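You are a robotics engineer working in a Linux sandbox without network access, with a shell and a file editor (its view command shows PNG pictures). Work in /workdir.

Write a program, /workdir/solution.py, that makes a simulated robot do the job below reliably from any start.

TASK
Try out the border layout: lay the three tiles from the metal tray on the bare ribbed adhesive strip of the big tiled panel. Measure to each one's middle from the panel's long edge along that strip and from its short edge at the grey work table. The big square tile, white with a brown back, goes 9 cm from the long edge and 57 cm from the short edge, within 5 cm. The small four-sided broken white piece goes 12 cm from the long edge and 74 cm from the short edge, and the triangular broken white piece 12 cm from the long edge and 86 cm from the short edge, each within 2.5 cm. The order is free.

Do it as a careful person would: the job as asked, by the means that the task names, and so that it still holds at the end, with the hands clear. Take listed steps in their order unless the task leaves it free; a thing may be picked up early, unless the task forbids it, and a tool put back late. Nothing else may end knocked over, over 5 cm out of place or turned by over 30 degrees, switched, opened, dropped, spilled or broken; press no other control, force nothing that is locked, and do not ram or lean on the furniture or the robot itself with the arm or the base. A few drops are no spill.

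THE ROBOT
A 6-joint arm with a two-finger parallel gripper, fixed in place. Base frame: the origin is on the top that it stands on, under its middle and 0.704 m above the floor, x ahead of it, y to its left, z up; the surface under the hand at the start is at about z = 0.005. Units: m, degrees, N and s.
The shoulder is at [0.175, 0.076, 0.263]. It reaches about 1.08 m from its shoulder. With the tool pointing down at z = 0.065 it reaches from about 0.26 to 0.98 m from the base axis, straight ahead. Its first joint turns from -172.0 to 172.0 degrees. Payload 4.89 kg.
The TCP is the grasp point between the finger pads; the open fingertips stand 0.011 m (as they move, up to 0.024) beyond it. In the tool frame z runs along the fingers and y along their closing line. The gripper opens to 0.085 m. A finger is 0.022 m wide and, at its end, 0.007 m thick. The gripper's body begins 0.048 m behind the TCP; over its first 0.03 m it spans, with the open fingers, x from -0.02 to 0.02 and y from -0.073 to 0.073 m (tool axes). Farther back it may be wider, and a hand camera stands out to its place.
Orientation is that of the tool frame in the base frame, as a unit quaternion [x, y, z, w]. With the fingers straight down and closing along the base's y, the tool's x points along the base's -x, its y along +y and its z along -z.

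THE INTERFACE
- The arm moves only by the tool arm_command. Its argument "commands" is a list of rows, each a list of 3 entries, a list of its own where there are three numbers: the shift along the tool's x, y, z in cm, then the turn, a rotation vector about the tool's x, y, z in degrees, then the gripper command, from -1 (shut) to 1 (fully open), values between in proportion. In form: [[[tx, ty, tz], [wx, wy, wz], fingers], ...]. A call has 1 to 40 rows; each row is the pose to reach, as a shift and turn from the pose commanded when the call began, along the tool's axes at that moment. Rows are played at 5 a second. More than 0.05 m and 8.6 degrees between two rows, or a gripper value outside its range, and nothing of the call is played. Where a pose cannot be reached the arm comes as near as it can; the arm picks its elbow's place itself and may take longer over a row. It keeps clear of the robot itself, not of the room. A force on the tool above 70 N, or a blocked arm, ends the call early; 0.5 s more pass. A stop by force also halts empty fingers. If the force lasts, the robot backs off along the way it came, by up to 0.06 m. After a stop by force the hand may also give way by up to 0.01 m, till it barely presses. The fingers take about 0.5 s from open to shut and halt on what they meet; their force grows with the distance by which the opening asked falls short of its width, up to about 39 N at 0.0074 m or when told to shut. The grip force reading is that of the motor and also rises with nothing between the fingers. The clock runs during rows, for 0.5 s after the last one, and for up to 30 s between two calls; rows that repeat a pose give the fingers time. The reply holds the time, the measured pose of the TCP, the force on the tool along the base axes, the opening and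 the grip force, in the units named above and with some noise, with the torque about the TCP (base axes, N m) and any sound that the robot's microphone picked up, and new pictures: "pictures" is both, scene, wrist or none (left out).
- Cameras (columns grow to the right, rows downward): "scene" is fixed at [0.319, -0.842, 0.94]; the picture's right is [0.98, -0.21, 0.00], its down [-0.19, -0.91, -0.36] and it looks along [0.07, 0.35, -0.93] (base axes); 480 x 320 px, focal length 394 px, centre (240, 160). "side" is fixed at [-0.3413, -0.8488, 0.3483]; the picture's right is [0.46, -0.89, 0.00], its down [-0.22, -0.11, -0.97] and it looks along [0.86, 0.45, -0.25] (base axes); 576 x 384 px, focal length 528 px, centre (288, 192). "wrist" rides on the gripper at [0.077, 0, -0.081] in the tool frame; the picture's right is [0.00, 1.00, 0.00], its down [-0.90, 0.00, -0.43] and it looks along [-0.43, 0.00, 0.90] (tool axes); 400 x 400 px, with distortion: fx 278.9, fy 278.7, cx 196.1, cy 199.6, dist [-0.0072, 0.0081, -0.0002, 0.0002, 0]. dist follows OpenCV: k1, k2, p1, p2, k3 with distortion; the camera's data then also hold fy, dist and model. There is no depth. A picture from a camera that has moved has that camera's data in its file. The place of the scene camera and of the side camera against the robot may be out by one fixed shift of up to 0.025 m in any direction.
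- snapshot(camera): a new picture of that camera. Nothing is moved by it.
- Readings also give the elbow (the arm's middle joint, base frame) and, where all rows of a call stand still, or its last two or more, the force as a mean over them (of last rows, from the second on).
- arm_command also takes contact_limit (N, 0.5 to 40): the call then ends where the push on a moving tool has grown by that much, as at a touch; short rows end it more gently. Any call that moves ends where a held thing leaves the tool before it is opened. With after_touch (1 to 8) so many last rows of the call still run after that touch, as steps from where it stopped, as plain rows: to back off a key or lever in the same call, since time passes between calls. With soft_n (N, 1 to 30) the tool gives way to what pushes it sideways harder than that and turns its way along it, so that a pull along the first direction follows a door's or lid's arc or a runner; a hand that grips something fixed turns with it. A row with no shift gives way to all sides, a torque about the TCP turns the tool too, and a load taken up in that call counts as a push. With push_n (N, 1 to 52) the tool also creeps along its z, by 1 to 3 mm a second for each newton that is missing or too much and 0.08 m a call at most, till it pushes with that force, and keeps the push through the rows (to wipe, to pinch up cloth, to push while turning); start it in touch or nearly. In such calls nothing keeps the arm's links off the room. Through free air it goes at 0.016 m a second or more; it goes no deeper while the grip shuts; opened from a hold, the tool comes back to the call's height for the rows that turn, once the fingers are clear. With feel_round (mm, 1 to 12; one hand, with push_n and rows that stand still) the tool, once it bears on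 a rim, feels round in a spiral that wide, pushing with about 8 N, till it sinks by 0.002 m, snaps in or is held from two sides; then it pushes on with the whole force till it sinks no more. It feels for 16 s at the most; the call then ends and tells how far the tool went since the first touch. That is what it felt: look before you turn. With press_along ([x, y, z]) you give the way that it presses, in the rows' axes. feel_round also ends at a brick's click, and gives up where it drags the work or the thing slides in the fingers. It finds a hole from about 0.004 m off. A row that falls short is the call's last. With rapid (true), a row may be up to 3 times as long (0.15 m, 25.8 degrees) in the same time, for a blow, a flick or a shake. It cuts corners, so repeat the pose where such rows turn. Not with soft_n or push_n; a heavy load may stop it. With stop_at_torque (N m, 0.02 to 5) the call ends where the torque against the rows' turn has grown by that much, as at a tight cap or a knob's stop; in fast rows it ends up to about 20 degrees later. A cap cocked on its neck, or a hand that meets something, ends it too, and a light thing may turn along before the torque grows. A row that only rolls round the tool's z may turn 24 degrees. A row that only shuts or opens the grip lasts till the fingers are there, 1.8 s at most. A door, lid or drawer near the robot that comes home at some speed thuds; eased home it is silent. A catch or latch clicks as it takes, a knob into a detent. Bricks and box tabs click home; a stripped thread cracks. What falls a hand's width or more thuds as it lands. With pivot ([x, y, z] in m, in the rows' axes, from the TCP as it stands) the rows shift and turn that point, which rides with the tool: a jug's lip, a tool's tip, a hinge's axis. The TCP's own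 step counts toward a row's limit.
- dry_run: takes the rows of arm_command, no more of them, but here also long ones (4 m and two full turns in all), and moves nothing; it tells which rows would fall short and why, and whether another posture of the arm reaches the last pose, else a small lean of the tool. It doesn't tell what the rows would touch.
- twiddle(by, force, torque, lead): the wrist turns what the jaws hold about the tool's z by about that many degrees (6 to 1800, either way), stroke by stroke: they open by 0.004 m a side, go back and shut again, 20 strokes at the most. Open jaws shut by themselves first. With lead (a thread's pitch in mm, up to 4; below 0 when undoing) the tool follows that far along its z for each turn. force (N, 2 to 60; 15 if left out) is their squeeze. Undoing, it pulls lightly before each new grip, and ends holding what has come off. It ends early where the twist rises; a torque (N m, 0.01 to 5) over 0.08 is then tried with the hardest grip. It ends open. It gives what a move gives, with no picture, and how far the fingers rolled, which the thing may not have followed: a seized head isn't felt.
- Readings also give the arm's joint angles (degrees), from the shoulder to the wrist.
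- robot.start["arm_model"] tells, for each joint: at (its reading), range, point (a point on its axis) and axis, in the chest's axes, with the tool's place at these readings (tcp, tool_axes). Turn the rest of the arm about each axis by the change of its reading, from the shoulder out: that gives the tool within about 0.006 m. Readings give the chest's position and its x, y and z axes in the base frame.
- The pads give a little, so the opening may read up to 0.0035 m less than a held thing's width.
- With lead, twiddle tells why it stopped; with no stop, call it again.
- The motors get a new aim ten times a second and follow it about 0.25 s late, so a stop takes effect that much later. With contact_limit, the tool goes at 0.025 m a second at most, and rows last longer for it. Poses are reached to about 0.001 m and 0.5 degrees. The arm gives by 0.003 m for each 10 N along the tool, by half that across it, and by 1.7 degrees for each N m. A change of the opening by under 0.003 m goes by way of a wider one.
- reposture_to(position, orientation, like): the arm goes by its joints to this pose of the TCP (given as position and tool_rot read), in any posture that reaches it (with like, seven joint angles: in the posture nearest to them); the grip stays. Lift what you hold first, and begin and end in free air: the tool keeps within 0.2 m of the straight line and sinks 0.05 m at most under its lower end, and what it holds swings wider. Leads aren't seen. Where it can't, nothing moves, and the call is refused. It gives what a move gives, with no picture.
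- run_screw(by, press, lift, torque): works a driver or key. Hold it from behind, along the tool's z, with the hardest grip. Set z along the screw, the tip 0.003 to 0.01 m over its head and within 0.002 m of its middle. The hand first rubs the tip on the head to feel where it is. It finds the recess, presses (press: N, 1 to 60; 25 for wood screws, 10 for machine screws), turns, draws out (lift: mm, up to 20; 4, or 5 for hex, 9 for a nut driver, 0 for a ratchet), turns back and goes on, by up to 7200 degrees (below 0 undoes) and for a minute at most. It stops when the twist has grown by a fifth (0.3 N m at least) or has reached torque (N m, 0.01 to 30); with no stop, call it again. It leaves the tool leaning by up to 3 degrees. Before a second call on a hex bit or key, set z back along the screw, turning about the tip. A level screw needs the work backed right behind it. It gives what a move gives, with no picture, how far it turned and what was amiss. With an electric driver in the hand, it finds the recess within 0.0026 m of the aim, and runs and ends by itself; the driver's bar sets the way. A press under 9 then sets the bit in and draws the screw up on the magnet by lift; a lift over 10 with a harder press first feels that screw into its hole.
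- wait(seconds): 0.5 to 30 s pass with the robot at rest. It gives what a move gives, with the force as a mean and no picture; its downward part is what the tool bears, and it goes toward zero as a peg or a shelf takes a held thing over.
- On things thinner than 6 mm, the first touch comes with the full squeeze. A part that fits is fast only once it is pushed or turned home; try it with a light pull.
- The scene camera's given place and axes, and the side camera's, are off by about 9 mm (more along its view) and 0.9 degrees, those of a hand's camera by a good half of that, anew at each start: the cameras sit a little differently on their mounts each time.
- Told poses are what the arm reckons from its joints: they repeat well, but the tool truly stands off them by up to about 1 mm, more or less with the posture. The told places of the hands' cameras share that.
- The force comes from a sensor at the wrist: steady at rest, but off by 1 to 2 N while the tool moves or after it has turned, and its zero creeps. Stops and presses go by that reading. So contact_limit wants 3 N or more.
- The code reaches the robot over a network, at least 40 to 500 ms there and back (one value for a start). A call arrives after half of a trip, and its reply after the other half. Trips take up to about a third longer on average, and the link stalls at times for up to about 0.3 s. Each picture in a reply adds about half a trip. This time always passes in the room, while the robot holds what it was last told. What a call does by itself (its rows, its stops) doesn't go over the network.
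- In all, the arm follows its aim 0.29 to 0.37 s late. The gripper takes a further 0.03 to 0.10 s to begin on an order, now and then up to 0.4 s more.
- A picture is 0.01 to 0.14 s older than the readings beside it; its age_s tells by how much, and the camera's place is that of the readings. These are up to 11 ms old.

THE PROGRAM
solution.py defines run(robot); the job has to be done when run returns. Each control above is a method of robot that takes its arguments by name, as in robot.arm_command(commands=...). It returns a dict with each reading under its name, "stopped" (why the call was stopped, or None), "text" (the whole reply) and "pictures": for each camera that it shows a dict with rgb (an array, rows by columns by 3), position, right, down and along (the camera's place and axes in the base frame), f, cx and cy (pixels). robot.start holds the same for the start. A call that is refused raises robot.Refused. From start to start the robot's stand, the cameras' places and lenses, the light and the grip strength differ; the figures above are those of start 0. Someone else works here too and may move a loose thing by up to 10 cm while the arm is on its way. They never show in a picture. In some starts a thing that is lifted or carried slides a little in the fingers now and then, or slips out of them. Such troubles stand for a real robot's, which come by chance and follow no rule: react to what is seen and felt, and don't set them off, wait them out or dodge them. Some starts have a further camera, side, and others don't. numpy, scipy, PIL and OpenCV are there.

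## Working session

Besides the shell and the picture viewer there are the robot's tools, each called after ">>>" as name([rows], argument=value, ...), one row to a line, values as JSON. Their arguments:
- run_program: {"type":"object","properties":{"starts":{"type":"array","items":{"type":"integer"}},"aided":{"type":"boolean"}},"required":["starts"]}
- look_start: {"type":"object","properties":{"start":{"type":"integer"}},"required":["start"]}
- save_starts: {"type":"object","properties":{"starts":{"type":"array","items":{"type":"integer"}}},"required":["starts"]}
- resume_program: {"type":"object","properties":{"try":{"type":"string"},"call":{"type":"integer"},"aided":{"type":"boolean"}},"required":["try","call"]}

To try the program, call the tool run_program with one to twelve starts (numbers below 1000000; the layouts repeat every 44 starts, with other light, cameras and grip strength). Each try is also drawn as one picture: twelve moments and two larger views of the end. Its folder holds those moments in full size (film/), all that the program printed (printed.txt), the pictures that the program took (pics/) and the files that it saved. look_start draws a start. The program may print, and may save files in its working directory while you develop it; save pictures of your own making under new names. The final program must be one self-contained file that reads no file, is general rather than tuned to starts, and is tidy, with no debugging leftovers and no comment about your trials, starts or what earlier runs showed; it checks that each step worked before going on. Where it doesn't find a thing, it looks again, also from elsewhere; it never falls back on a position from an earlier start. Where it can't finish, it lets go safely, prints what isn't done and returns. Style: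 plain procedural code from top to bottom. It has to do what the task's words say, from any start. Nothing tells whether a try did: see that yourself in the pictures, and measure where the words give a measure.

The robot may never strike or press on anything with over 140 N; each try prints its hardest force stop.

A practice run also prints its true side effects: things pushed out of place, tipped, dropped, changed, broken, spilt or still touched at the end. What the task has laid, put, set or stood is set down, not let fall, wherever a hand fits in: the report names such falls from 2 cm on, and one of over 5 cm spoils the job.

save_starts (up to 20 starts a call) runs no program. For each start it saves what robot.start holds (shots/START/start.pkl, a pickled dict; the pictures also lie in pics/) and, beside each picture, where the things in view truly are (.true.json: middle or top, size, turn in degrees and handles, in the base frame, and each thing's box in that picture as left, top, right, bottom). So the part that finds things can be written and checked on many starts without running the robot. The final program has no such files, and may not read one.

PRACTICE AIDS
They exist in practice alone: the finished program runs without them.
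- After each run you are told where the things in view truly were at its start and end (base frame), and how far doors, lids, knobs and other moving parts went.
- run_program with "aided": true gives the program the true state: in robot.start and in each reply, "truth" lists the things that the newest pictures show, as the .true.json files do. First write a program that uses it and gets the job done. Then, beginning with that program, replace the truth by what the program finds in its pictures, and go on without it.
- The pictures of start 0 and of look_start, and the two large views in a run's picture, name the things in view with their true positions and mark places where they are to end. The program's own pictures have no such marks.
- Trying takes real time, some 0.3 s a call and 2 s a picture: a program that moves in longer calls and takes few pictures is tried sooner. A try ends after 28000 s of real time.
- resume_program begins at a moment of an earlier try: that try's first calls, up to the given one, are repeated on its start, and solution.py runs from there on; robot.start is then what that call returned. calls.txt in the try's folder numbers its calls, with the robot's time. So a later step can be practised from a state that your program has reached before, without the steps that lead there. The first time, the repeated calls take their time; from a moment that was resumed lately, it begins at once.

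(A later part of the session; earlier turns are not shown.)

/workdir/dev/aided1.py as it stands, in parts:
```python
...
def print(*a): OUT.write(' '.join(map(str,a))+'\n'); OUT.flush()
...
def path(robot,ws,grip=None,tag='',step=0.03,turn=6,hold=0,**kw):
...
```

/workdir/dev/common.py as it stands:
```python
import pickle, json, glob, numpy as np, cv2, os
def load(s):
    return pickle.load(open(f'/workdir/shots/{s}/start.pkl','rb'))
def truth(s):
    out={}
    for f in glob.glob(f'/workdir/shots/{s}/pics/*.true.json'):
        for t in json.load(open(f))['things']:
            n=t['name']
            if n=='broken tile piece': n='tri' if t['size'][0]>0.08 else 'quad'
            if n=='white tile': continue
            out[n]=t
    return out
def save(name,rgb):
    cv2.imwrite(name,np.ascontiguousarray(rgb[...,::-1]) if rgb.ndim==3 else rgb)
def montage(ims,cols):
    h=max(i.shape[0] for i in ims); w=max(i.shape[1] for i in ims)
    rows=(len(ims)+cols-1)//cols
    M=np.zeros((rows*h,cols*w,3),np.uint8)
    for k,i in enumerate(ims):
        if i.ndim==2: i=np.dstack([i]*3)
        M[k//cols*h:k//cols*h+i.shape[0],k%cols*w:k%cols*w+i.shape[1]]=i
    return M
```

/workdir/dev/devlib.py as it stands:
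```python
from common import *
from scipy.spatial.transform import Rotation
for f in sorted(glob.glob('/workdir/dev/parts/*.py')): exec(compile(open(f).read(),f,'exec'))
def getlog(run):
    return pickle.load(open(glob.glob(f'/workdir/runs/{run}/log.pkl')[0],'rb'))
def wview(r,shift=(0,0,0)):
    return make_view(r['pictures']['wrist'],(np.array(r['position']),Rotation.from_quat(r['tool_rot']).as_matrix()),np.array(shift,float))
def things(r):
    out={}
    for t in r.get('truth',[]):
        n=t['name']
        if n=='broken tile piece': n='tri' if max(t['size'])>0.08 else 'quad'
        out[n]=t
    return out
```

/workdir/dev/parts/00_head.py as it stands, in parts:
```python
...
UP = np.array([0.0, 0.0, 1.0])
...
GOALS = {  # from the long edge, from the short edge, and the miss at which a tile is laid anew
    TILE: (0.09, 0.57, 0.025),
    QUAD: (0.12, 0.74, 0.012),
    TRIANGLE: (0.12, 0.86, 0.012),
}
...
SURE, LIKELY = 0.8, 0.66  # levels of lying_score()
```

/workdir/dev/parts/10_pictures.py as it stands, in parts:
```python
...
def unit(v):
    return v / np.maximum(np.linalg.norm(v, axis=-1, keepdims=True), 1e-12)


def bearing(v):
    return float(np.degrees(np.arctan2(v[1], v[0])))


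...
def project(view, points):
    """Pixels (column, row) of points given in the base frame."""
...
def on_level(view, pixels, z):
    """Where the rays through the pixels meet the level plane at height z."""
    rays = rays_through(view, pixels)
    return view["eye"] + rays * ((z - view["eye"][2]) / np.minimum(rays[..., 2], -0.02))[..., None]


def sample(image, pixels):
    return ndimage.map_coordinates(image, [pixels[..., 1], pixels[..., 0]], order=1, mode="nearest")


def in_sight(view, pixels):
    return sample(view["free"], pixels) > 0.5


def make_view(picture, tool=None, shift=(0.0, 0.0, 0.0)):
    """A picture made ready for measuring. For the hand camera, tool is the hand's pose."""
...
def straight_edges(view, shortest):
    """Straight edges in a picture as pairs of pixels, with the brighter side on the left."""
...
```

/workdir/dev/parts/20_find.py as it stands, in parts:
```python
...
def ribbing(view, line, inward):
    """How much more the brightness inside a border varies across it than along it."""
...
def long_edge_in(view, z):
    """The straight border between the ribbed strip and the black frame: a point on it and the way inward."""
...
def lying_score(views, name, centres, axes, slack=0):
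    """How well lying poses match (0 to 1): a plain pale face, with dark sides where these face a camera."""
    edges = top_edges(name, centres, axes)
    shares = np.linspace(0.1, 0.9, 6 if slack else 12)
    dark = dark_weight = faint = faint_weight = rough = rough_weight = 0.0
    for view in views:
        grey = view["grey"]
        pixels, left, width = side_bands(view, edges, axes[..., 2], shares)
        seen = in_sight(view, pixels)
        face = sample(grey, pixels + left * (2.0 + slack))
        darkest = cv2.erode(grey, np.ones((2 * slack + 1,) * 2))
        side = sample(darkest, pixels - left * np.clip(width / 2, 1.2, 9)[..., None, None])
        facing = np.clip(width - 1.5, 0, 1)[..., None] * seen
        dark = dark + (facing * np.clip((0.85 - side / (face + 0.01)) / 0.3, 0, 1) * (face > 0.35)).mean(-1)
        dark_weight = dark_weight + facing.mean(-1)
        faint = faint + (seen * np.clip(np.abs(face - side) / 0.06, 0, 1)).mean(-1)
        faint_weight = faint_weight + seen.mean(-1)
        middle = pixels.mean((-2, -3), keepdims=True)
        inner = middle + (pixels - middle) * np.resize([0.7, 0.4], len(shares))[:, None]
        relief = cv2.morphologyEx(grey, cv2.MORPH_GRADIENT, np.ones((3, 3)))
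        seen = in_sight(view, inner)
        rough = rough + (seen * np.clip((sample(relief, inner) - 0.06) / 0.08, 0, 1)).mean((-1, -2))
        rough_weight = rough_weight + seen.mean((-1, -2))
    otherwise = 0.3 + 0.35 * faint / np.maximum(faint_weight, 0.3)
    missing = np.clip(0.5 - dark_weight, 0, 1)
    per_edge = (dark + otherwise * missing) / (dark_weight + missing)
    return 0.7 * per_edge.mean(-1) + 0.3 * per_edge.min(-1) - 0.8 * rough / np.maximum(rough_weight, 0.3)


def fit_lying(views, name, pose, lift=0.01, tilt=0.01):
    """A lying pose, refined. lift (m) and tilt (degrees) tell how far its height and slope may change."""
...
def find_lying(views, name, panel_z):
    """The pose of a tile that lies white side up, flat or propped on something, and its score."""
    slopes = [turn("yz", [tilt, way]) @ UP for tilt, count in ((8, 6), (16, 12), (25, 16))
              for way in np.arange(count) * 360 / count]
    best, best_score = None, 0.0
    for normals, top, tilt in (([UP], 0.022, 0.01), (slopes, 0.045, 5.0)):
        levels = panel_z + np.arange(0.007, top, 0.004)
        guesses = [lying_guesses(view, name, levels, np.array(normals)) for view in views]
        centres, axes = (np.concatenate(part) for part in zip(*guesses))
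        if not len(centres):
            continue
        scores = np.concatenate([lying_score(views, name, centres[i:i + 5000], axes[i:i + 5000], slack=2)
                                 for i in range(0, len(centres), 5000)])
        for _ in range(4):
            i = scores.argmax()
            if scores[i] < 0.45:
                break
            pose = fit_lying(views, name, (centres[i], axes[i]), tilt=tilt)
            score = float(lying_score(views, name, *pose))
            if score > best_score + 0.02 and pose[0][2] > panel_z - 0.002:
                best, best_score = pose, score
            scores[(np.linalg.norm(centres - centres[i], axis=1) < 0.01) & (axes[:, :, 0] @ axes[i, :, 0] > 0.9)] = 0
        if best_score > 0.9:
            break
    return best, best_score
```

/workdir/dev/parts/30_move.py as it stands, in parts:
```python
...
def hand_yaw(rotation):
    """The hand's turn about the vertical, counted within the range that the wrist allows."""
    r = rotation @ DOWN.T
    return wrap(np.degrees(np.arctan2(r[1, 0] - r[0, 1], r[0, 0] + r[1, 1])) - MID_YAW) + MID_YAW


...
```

View /workdir/dev/log.png

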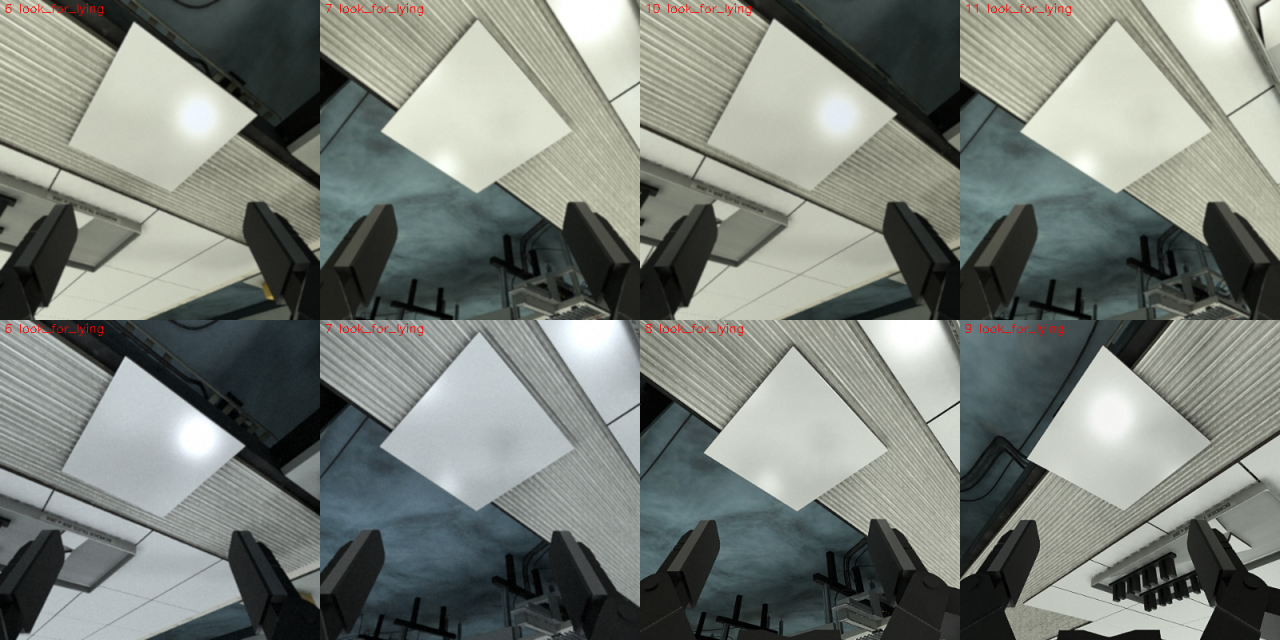

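```bash
cd /workdir/dev; nproc; python3 - <<'E'
s=open('parts/20_find.py').read()
s=s.replace('''        faint = faint + (seen * np.clip(np.abs(face - side) / 0.06, 0, 1)).mean(-1)
        faint_weight = faint_weight + seen.mean(-1)
''','''        step = ndimage.uniform_filter1d(face - side, 3, mode="nearest")
        faint = np.maximum(faint, (seen * np.clip((np.abs(step) - 0.01) / 0.035, 0, 1)).mean(-1))
''')
s=s.replace("dark = dark_weight = faint = faint_weight = rough = rough_weight = 0.0","dark = dark_weight = faint = rough = rough_weight = 0.0")
s=s.replace("    otherwise = 0.3 + 0.35 * faint / np.maximum(faint_weight, 0.3)\n","")
s=s.replace("(dark + otherwise * missing)","(dark + (0.1 + 0.8 * faint) * missing)")
s=s.replace('''        if best_score > 0.9:
            break
    return best, best_score
''','''        if best_score > SURE:
            break
    if best is not None:
        leaning = fit_lying(views, name, best, tilt=5.0)
        score = float(lying_score(views, name, *leaning))
        if score > best_score + 0.02:
            return leaning, score
    return best, best_score
''')
open('parts/20_find.py','w').write(s)
E
cat > bench.py <<'E'
import os
os.environ['OMP_NUM_THREADS']='1'; os.environ['OPENBLAS_NUM_THREADS']='1'
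from devlib import *
import sys,re,time
from multiprocessing import Pool
cv2.setNumThreads(1)
def nums(t): return np.array([float(x) for x in t.split()])
def jobs(run):
    L=getlog(run); txt=open(f'/workdir/runs/{run}/dbg.txt').read()
    shift=nums(re.findall(r'camera_shift \[(.*?)\]',txt)[-1])
    known={n:[nums(p) for p,sc in re.findall(rf'find_lying {n} \(\(\[(.*?)\].*?\),([\d.]+)\)',txt) if float(sc)>0.65] for n in GOALS}
    out=[]; seen=[]
    idx=[i for i,(t,r) in enumerate(L) if t=='look_for_lying']
    for i in idx:
        if i+1 in idx:
            a,b=(wview(L[k][1],shift) for k in (i,i+1))
            if abs(hand_yaw(b['tool'][1])+125)<32 and hand_yaw(a['tool'][1])>-62:
                if any(np.linalg.norm(a['eye']-e)<0.01 for e in seen): continue
                seen.append(a['eye'])
                for n in GOALS: out.append((run,i,n,[a,b],known[n]))
    return out
def work(j):
    run,i,n,v,known=j; t=time.process_time()
    p,sc=find_lying(v,n,0.0046)
    true=p is not None and any(np.linalg.norm(p[0]-k)<0.008 for k in known)
    return run,i,n,p,sc,true,time.process_time()-t
if __name__=='__main__':
    runs=[os.path.basename(d) for a in sys.argv[1:] for d in sorted(glob.glob(f'/workdir/runs/{a}*'))]
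    J=sum((jobs(r) for r in runs),[])
    R=Pool(os.cpu_count()).map(work,J,1)
    for n in GOALS:
        print(n,'true',np.round(sorted(r[4] for r in R if r[2]==n and r[5]),2).tolist())
        print('   false',[(r[0][-7:],r[1],round(r[4],2),np.round(r[3][0],3).tolist()) for r in sorted(R,key=lambda r:-r[4]) if r[2]==n and not r[5] and r[3] is not None][:5])
        print('   time',np.round(np.percentile([r[6] for r in R if r[2]==n],[10,50,100]),1))
E
time python3 bench.py 008 009
```

```text
2
square tile true [0.52, 0.68, 0.9, 0.9, 0.9, 0.9, 0.9, 0.91, 0.91, 0.91, 0.91, 0.91, 0.92]
   false [('_start5', 34, 0.73, [0.508, -0.567, 0.04]), ('_start0', 20, 0.71, [0.877, -0.513, 0.008]), ('_start0', 58, 0.68, [0.558, -0.539, 0.035]), ('_start0', 22, 0.68, [0.559, -0.531, 0.039]), ('_start0', 41, 0.65, [0.559, -0.771, 0.022])]
   time [0.2 1.4 5.4]
four-sided piece true [0.62, 0.73, 0.81, 0.84, 0.85, 0.9, 0.92, 0.93, 0.94, 0.94, 0.94, 0.94, 0.94, 0.94, 0.94, 0.94, 0.94, 0.94, 0.95, 0.95, 0.95, 0.95, 0.95, 0.95, 0.95, 0.95, 0.95, 0.95, 0.97, 0.99, 0.99, 1.0, 1.0, 1.0, 1.0]
   false [('_start3', 30, 0.93, [0.304, -0.676, 0.014]), ('_start5', 34, 0.93, [0.257, -0.729, 0.017]), ('_start0', 22, 0.92, [0.299, -0.676, 0.013]), ('_start4', 21, 0.92, [0.254, -0.785, 0.014]), ('_start0', 58, 0.91, [0.298, -0.679, 0.012])]
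   time [0.2 0.2 4.7]
triangular piece true [0.68, 0.91, 0.92, 0.93, 0.95, 0.95, 0.95, 0.95, 0.95, 0.95, 0.95, 0.95, 0.95, 0.95, 0.95, 0.95, 0.95, 0.95, 0.95, 0.95, 0.95, 0.95, 0.95, 0.95, 0.95, 0.95, 0.95, 0.95, 0.95, 0.95, 0.95, 0.95, 0.96, 0.96, 0.98]
   false [('_start2', 18, 0.79, [0.544, -0.589, 0.016]), ('_start5', 32, 0.79, [0.544, -0.59, 0.018]), ('_start0', 56, 0.79, [0.606, -0.541, 0.012]), ('_start3', 22, 0.78, [0.605, -0.535, 0.012]), ('_start4', 19, 0.78, [0.55, -0.636, 0.015])]
   time [0.2 0.2 2.5]
real	1m47.089s
user	3m26.114s
sys	0m1.700s
```

```bash
cd /workdir/dev; cat t10.py; cat > t12.py <<'E'
from devlib import *
def pic(run,n):
    p=json.load(open(f'/workdir/runs/{run}/pics/{n}.json')); p['rgb']=cv2.imread(f'/workdir/runs/{run}/pics/{n}.png')[...,::-1].copy(); return p
ims=[]
for p in (pic('009_start2','001_scene'),load(13)['pictures']['scene']):
    v=make_view(p); b=long_edge_in(v,0.005); print(b)
    im=p['rgb'].copy(); way=np.cross(UP,b[1])
    q=project(v,b[0]+np.outer([-.5,.5],way)).astype(int); cv2.line(im,tuple(q[0].tolist()),tuple(q[1].tolist()),(255,0,0),1); ims.append(im)
save('log.png',np.hstack(ims))
E
python3 t12.py; head -2 ../runs/009_start2/dbg.txt | cut -c1-330;  for s in 0 1 2; do python3 -c "
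from common import *
r=load($s); print(r['position'],r['tool_rot'],r['pictures']['scene']['position'], r['pictures'].get('side',{}).get('position'))"; done
```

```text
from devlib import *
for s in range(60):
    d=load(s); P=truth(s)['tiled panel']; x=P['centre'][0]-P['size'][0]/2
    b=long_edge_in(make_view(d['pictures']['scene']),.005)
    if b is None or abs(b[0][0]-x)>.045 or abs(bearing(b[1]))>3: print(s,b,x)
    if x-.2<d['position'][0]<x+.1:
        b=long_edge_in(wview(d),.005)
        if b is None or abs(b[0][0]-x)>.02 or abs(bearing(b[1]))>3: print('w',s,b,x)
print(grips_on(QUAD),grips_on(TRIANGLE))
print((turn('x',-90)@HAND_ON_TILE@turn('y',-12)).round(2), (turn('z',-90)@HAND_ON_TILE).round(2), looking_at(np.array([0,0,.154]),0,47,.25)[0], looking_at(np.array([0,0,.223]),-90,40,.26)[0])
(array([ 0.11293143, -0.84822002,  0.005     ]), array([ 0.99999821, -0.00189313,  0.        ]))
(array([ 0.63174084, -0.02287912,  0.005     ]), array([-0.00654443, -0.99997859,  0.        ]))
view_from<measure_long_edge 1.5 [-0.1175, -0.7295, 0.2763] F [-0.4, 0.2, -0.1] open 0.0851 0.1 [-114, 37, 0, 66, 102, 90, -114]  [('out of reach, approached ', "row 2 (row 2: the arm would meet the robot's body; short by 0.014 m and 0.0 degrees)")] pic0
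view_from<measure_long_edge 2.8 [-0.1177, -0.7296, 0.2762] F [-0.5, -0.4, -0.2] open 0.0851 0.1 [-114, 37, 0, 65, 102, 90, -114]   pic1
[0.4772, -0.3875, 0.3032] [0.0, 1.0, 0.0, 0.0] [ 0.319 -0.842  0.94 ] [-0.3413 -0.8488  0.3483]
[0.0211, -0.5608, 0.2791] [0.001, 1.0, -0.001, 0.0] [ 0.2541 -0.4125  0.934 ] [ 0.9599 -0.3116  0.5048]
[-0.1549, -0.7604, 0.2826] [0.0, 1.0, 0.0, 0.0] [ 0.4311 -0.4203  0.9955] [0.8427 0.4222 0.3607]
```

View /workdir/dev/log.png

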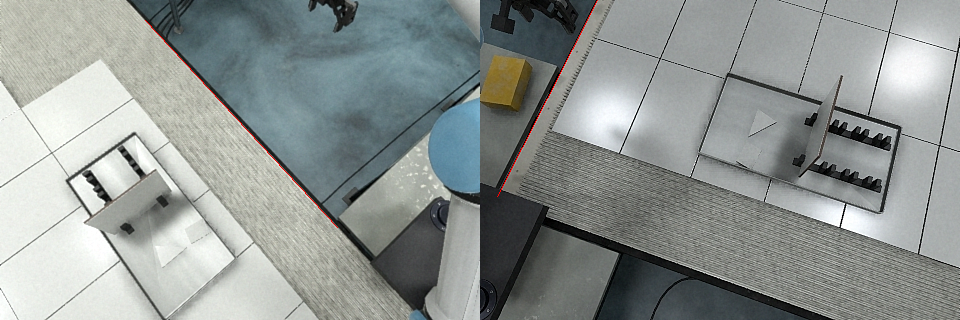

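```bash
cd /workdir/dev; cat kin.py; cat > t12.py <<'E'
from devlib import *
np.set_printoptions(suppress=True,precision=3,linewidth=200)
P=[]
for s in range(60):
    d=load(s); P.append([s%3,s]+d['position']+d['elbow'][:2]+[d['joint angles'][0],d['joint angles'][-1]])
P=np.array(sorted(P,key=lambda p:p[2]))
print(P[:14]); print(P.min(0),P.max(0))
def cands(view,z):
    lines, strength = straight_edges(view, 25)
    out=[]
    for a, b in on_level(view, lines[strength > 0.15], z):
        way = unit(b - a)
        inward = np.cross(UP, way)
        line = (a + b) / 2 + np.outer(np.arange(-0.7, 0.7, 0.01), way)
        pixels = project(view, line + np.multiply.outer([-0.05, -0.008, 0.008, 0.03, 0.06], inward)[:, None])
        far, frame, *face = sample(view["grey"], pixels)
        face = np.min(face, 0)
        counts = in_sight(view, pixels[1:3]).all(0) & (frame < 0.5 * face) & (face > 0.3)
        score = np.sum(counts * np.clip(face - far, 0, 1))
        if score>2: out.append((score,ribbing(view,line,inward),a[0],bearing(inward)))
    return np.array(out)
T=[]
for s in range(60):
    d=load(s); Pn=truth(s)['tiled panel']; x=Pn['centre'][0]-Pn['size'][0]/2
    c=cands(make_view(d['pictures']['scene']),.005)
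    ok=(abs(c[:,2]-x)<.045)&(abs(c[:,3])<3)
    t=c[ok][c[ok][:,0].argmax()]; f=c[~ok] if (~ok).any() else np.zeros((1,4))
    f=f[(f[:,0]*np.clip(f[:,1]-2,0,3)).argmax()]
    T.append([s,*t[:2],*f])
T=np.array(T); print(T[np.argsort(T[:,2])][:6]); print(T[np.argsort(-T[:,3]*np.clip(T[:,4]-2,0,3)/T[:,1]/np.clip(T[:,2]-2,0,3))][:6])
E
python3 t12.py
```

```text
from common import *
from scipy.spatial.transform import Rotation as Rot, Slerp
M=load(0)['arm_model']; CH=np.array([0,0,0.263])
def fk(q,pts=False):
    R=np.eye(3); t=np.zeros(3); P=[]
    for i in range(7):
        a=np.array(M['axis'][i]); p=np.array(M['point'][i])
        P.append(R@p+t+CH)
        if not a.any(): continue
        Ri=Rot.from_rotvec(a/np.linalg.norm(a)*np.radians(q[i]-M['at'][i])).as_matrix()
        t=t+R@(p-Ri@p); R=R@Ri
    out=(R@np.array(M['tcp'])+t+CH, R@np.array(M['tool_axes']).T)
    return out+(P,) if pts else out
def ik(p,R,q):
    q=np.array(q,float)
    for it in range(100):
        p0,R0=fk(q); e=np.r_[p-p0,Rot.from_matrix(R@R0.T).as_rotvec()]
        if np.linalg.norm(e)<1e-6: break
        J=np.zeros((6,7))
        for i in range(7):
            d=q.copy(); d[i]+=0.01; p1,R1=fk(d); J[:,i]=np.r_[p1-p0,Rot.from_matrix(R1@R0.T).as_rotvec()]/0.01
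        s=np.linalg.lstsq(J,e,rcond=None)[0]; s*=min(1,10/np.abs(s).max()); q+=s
    return q,np.linalg.norm(e)
DOWN=np.diag([-1.,1,-1])
def rz(a): return Rot.from_euler('z',a,degrees=True).as_matrix()
def ry(a): return Rot.from_euler('y',a,degrees=True).as_matrix()
def rx(a): return Rot.from_euler('x',a,degrees=True).as_matrix()
def path(ws,q,n=6):
    p0,R0=fk(q)
    for p,R in ws:
        S=Slerp([0,1],Rot.from_matrix([R0,R]))
        for u in np.linspace(0,1,n+1)[1:]:
            q,e=ik(p0+(np.array(p)-p0)*u,S(u).as_matrix(),q)
        print(np.round(p,3),q.round(0),round(e,4),[x.round(2).tolist() for x in fk(q,True)[2][3:6]])
        p0,R0=np.array(p),R
    return q
if __name__=='__main__':
  for cx,cy in [(0.175,0.056),(0.125,-0.044)]:
    path([([cx+.405,cy-.731,.3],DOWN),([cx+.405,cy-.731,.2],DOWN),([cx+.18,cy-.562,.27],rz(-90)@DOWN),([cx+.18,cy-.562,.19],rz(-90)@DOWN),
     ([cx+.05,cy-.562,.14],ry(-45)@rz(-90)@DOWN),([cx,cy-.562,.01],ry(-90)@rz(-90)@DOWN),([cx-.08,cy-.562,.01],ry(-90)@rz(-90)@DOWN)],M['at'])
    path([([cx+.115,cy-.856,.1],DOWN),([cx+.115,cy-.856,.35],DOWN),([cx+.405,cy-.731,.4],DOWN),([cx+.2,cy-.1,.25],DOWN),([cx+.25,cy-.1,.25],rz(180)@DOWN)],M['at'])
[[   2.      26.      -0.206   -0.748    0.235   -0.081   -0.265 -119.3   -119.2  ]
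 [   1.      34.      -0.187   -0.752    0.348   -0.069   -0.259 -117.9   -117.9  ]
 [   1.      22.      -0.186   -0.753    0.344   -0.069   -0.259 -117.8   -117.9  ]
 [   2.       2.      -0.155   -0.76     0.283   -0.059   -0.264 -115.5   -115.5  ]
 [   2.      59.      -0.131   -0.765    0.28    -0.05    -0.267 -113.8   -113.7  ]
 [   1.       4.      -0.119   -0.766    0.36    -0.045   -0.265 -113.    -112.9  ]
 [   2.      38.      -0.11    -0.768    0.301   -0.041   -0.266 -112.3   -112.2  ]
 [   0.      36.      -0.035   -0.559    0.286    0.031   -0.084 -113.2   -113.2  ]
 [   1.      46.      -0.034   -0.533    0.363    0.049   -0.041 -114.4   -114.3  ]
 [   1.      40.      -0.005   -0.526    0.318    0.051   -0.041 -111.7   -111.6  ]
 [   2.       8.      -0.001   -0.58     0.308    0.035   -0.093 -109.3   -109.3  ]
 [   0.       3.       0.004   -0.563    0.284    0.037   -0.086 -109.4   -109.5  ]
 [   0.      12.       0.004   -0.457    0.306    0.077    0.022 -113.9   -113.8  ]
 [   1.      43.       0.006   -0.551    0.306    0.043   -0.067 -109.6   -109.6  ]]
[   0.       0.      -0.206   -0.768    0.235   -0.081   -0.267 -119.3   -119.2  ] [  2.     59.      0.594  -0.172   0.363   0.147   0.101 -32.1   -32.1  ]
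[[ 25.     29.332   3.542  19.836   1.386   0.74  -89.713]
 [  9.     41.473   3.609  20.867   2.203  -0.543  59.265]
 [ 59.     44.04    3.63    8.517   2.822  -0.224 119.247]
 [ 35.     29.576   3.743   9.6     2.183   0.094 -89.342]
 [  2.     33.94    3.751   8.149   3.789  -0.201 119.713]
 [ 19.     18.85    3.764  32.204   2.027   0.936 -90.24 ]]
[[  2.     33.94    3.751   8.149   3.789  -0.201 119.713]
 [ 13.     20.584   6.314  20.563   2.643   0.328 -89.9  ]
 [ 51.     28.406   4.931   7.186   4.421   0.126  -4.897]
 [ 57.     39.41    6.046   8.33    4.597   0.082   5.31 ]
 [ 22.     36.512   4.925   5.729  26.503  -0.403 -84.017]
 [ 34.     42.164   5.039   6.556   5.16    0.067  -4.434]]
```

```bash
cd /workdir/dev; grep -v "   dry\|^rise" ../runs/009_start4/dbg.txt | sed -n 16,200p | grep -v "grip_cost\|miss_of\|view_from" | cut -c1-135 | head -62; grep -B1 -h "left the tool" ../runs/009_start[03]/dbg.txt | cut -c1-150
```

```text
  > fit_standing_tile ([ 0.5294 -0.7755  0.123 ],R[x0.7 z90.2]) 0.2s
  > standing_score 0.9986 0.0s
take_from_rack<lay_square_tile 28.1 [0.5281, -0.775, 0.2094] F [0.4, 0.3, 0.2] open 0.05 0.0 [-70, 64, 0, 26, 94, 81, -70]   
set_grip<take_from_rack 29.7 [0.5282, -0.775, 0.2095] F [0.0, 0.1, 0.0] open 0.0181 0.1 [-70, 65, 0, 25, 93, 81, -70]   
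set_grip<take_from_rack 31.3 [0.5282, -0.7751, 0.2095] F [0.0, 0.1, 0.6] open 0.0076 25.2 [-70, 65, 0, 25, 93, 81, -70]   
take_from_rack<lay_square_tile 33.8 [0.5281, -0.7751, 0.27] F [0.6, -0.1, -5.5] open 0.0076 24.5 [-70, 67, 0, 11, 82, 81, -70]   
  > take_from_rack -9.0000 0.2s
swing_level<lay_square_tile 36.6 [0.286, -0.778, 0.2693] F [0.5, 0.1, -4.9] open 0.0076 24.4 [-86, 45, 0, 53, 99, 80, -87]   
swing_level<lay_square_tile 41.4 [0.2815, -0.696, 0.2301] F [0.4, 0.6, -3.7] open 0.0076 24.3 [-82, 32, 0, 83, 124, 91, 7]   
swing_level<lay_square_tile 46.6 [0.0975, -0.6989, 0.0555] F [4.2, -0.4, -5.8] open 0.0076 24.6 [-118, 60, 0, 78, 76, 22, -66]   
  > swing_level True 0.0s
lower_tile<lay_square_tile 48.8 [0.0954, -0.6173, 0.0416] F [2.3, -1.2, -5.3] open 0.0076 24.9 [-122, 57, 0, 89, 73, 24, -75]   
lower_tile<lay_square_tile 51.5 [0.0949, -0.6176, 0.0251] F [-0.6, 0.9, -1.8] open 0.0076 24.9 [-122, 59, 0, 88, 74, 24, -76]   
lower_tile<lay_square_tile 53.7 [0.0945, -0.6186, 0.0098] F [1.2, 2.7, -6.9] open 0.0076 24.7 [-122, 64, 0, 83, 62, 24, -86]   
lower_tile<lay_square_tile 55.4 [0.0944, -0.6184, 0.0086] F [-0.5, -0.1, -3.9] open 0.0076 24.5 [-122, 65, 0, 82, 60, 24, -88] stopped 
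  > lower_tile True 0.0s
set_grip<leave_edge 57.0 [0.0944, -0.6183, 0.0086] F [0.0, -0.4, 0.2] open 0.0204 0.1 [-122, 65, 0, 83, 61, 23, -88]   
leave_edge<lay_square_tile 59.3 [0.0444, -0.6191, 0.0088] F [0.7, 0.1, 0.0] open 0.0204 0.1 [-126, 66, 0, 78, 58, 27, -88]   
leave_edge<lay_square_tile 64.3 [0.2801, -0.6954, 0.2119] F [-3.6, 0.9, 3.8] open 0.0204 0.0 [-83, 34, 0, 84, 126, 91, 6]   
  > leave_edge True 0.0s
  > find_lying square tile (([ 0.213  -0.6239  0.0099],R[x-2.8 z0.0]),0.7112) 3.3s
  > find_lying square tile (([ 0.2124 -0.6241  0.0098],R[x-2.8 z0.0]),0.7112) 6.0s
  > find_lying square tile (([ 0.2122 -0.6239  0.01  ],R[x177.2 z0.0]),0.7656) 13.2s
  > bring_home square tile (True,0) 22.5s
  > find_lying four-sided piece (([ 0.4436 -0.6333  0.022 ],R[x-179.4 z1.8]),0.8265) 1.9s
  > plan_grip four-sided piece (0,[ 0.4436 -0.6336  0.022 ],R[x170.9 z178.2],0.0463) 0.0s
grip_piece<lay_piece 130.4 [0.4462, -0.6333, 0.0895] F [-3.7, 0.5, 3.6] open 0.0629 0.0 [-68, 47, 0, 78, 124, 92, -59]   
grip_piece<lay_piece 133.0 [0.4448, -0.633, 0.0473] F [0.4, 0.4, 0.0] open 0.0629 0.1 [-69, 50, 0, 79, 129, 91, -60]   
grip_piece<lay_piece 135.8 [0.4446, -0.6336, 0.0411] F [0.3, 0.9, 1.8] open 0.0631 0.1 [-69, 50, 0, 79, 130, 92, -59] stopped in row 10
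  > grip_piece four-sided piece None 0.1s
  > find_lying four-sided piece (([ 0.4591 -0.6734  0.0208],R[x-2.3 z0.0]),0.8337) 2.2s
  > plan_grip four-sided piece (1,[ 0.4591 -0.6732  0.0208],R[x75.3 z180.0],0.0608) 0.0s
grip_piece<lay_piece 153.9 [0.4585, -0.6729, 0.0862] F [0.9, 0.8, 0.5] open 0.0769 0.1 [-69, 52, 0, 69, 120, 90, 35]   
grip_piece<lay_piece 156.5 [0.4589, -0.673, 0.0434] F [-0.5, -0.4, 0.3] open 0.0769 0.1 [-69, 55, 0, 70, 125, 90, 36]   
grip_piece<lay_piece 158.7 [0.4593, -0.6735, 0.0377] F [1.0, 0.0, 0.0] open 0.0769 0.0 [-69, 55, 0, 70, 125, 90, 36] stopped in row 7: 
  > grip_piece four-sided piece None 0.1s
  > find_lying four-sided piece (([ 0.4581 -0.6733  0.0212],R[x177.7 z0.8]),0.8649) 2.4s
  > plan_grip four-sided piece (0,[ 0.4581 -0.6736  0.0212],R[x168.0 z179.2],0.0463) 0.0s
grip_piece<lay_piece 182.7 [0.4596, -0.6736, 0.0897] F [-0.2, -1.0, -1.0] open 0.0629 0.0 [-69, 52, 0, 68, 119, 91, -57]   
grip_piece<lay_piece 185.4 [0.4589, -0.6746, 0.0466] F [0.2, -0.1, 0.2] open 0.0629 0.1 [-69, 55, 0, 69, 123, 91, -57]   
grip_piece<lay_piece 188.9 [0.4581, -0.6736, 0.034] F [0.0, -0.5, 0.7] open 0.0631 0.0 [-69, 56, 0, 69, 125, 90, -57] stopped in row 13
grip_piece<lay_piece 190.0 [0.458, -0.6736, 0.0381] F [-0.1, -0.5, -0.4] open 0.0629 0.0 [-69, 55, 0, 69, 125, 90, -57]   
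set_grip<grip_piece 191.6 [0.4579, -0.6737, 0.0381] F [0.1, 0.3, 0.0] open 0.0461 25.1 [-69, 55, 0, 70, 125, 90, -57]   
  > grip_piece four-sided piece (0.0463,[0.     0.0003 0.0173]) 0.1s
lay_piece<bring_home 193.5 [0.4579, -0.6739, 0.0647] F [-0.5, 0.0, -1.1] open 0.0461 24.6 [-69, 53, 0, 69, 122, 90, -57]   
lay_piece<bring_home 196.1 [0.3105, -0.6755, 0.0642] F [0.2, -0.4, -0.8] open 0.0461 24.6 [-80, 46, 0, 84, 130, 90, -68]   
lay_piece<bring_home 198.6 [0.2466, -0.7867, 0.0451] F [-0.4, 0.1, -0.6] open 0.0461 24.4 [-86, 58, 0, 63, 121, 90, -74]   
lay_piece<bring_home 202.6 [0.2464, -0.7864, 0.0271] F [-0.3, 0.0, 0.5] open 0.0461 24.7 [-86, 59, 0, 63, 123, 90, -74] stopped in row 
lay_piece<bring_home 204.4 [0.2464, -0.7865, 0.0271] F [-0.3, 0.0, 0.9] open 0.0461 24.3 [-86, 59, 0, 63, 123, 90, -74] stopped in row 
set_grip<lay_piece 206.0 [0.2465, -0.7865, 0.0271] F [-0.2, -0.2, -0.1] open 0.0603 0.1 [-86, 59, 0, 63, 123, 90, -74]   
  > find_lying four-sided piece (([ 0.247  -0.7872  0.0096],R[x-1.8 z0.0]),0.8586) 2.9s
  > bring_home four-sided piece (True,3) 10.0s
  > find_lying triangular piece (([ 0.5362 -0.6447  0.0212],R[x0.7 z0.6]),0.8133) 1.1s
  > plan_grip triangular piece (0,[ 0.5569 -0.6336  0.0214],R[x138.2 z179.4],0.0575) 0.0s
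grip_piece<lay_piece 242.0 [0.5564, -0.6346, 0.0875] F [-0.4, 0.4, -0.2] open 0.0743 0.0 [-62, 54, 0, 63, 118, 89, -20]   
grip_piece<lay_piece 244.7 [0.5563, -0.6343, 0.0437] F [0.5, -0.4, 0.8] open 0.0743 0.0 [-62, 58, 0, 64, 122, 89, -20]   
grip_piece<lay_piece 248.1 [0.5576, -0.6345, 0.0309] F [-0.1, 1.1, 2.8] open 0.0748 1.1 [-62, 59, 0, 64, 123, 90, -20]   
grip_piece<lay_piece 249.2 [0.5575, -0.6345, 0.0338] F [-0.2, 0.1, -0.9] open 0.0743 0.0 [-62, 59, 0, 64, 122, 89, -20]   
set_grip<grip_piece 250.9 [0.5576, -0.6345, 0.0357] F [-1.2, 0.4, 4.1] open 0.058 25.1 [-62, 58, 0, 64, 122, 90, -20]   
  > grip_piece triangular piece (0.0575,[ 0.0081 -0.0221  0.0153]) 0.1s
lay_piece<bring_home 252.8 [0.5575, -0.6342, 0.0607] F [0.3, 0.1, -1.5] open 0.058 24.7 [-62, 57, 0, 63, 120, 90, -20]   
lay_piece<bring_home 256.4 [0.3094, -0.6372, 0.063] F [0.1, -0.5, -0.7] open 0.058 25.1 [-80, 43, 0, 91, 134, 90, -38]   
   dry reachable<carry_poses every row is in reach
lay_piece<bring_home 209.4 [0.4954, -0.5325, 0.0649] F [0.4, -0.2, -0.6] open 0.0 31.8 [-62, 43, 0, 90, 133, 90, -52] stopped in row 4: the held thing
--
set_grip<take_from_rack 33.1 [0.5826, -0.6747, 0.2079] F [0.0, 0.0, 0.4] open 0.0075 36.7 [-61, 56, 0, 42, 98, 90, -61]   
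take_from_rack<lay_square_tile 36.0 [0.5823, -0.6745, 0.2689] F [-0.1, -0.6, 0.0] open 0.0 28.0 [-61, 55, 0, 34, 90, 90, -61] stopped in row 8: the he
--
   dry reachable<carry_poses every row is in reach
lay_piece<bring_home 371.3 [0.5321, -0.5147, 0.0612] F [0.3, -0.3, -1.0] open 0.0 30.1 [-58, 44, 0, 88, 132, 90, -58] stopped in row 4: the held thing
```

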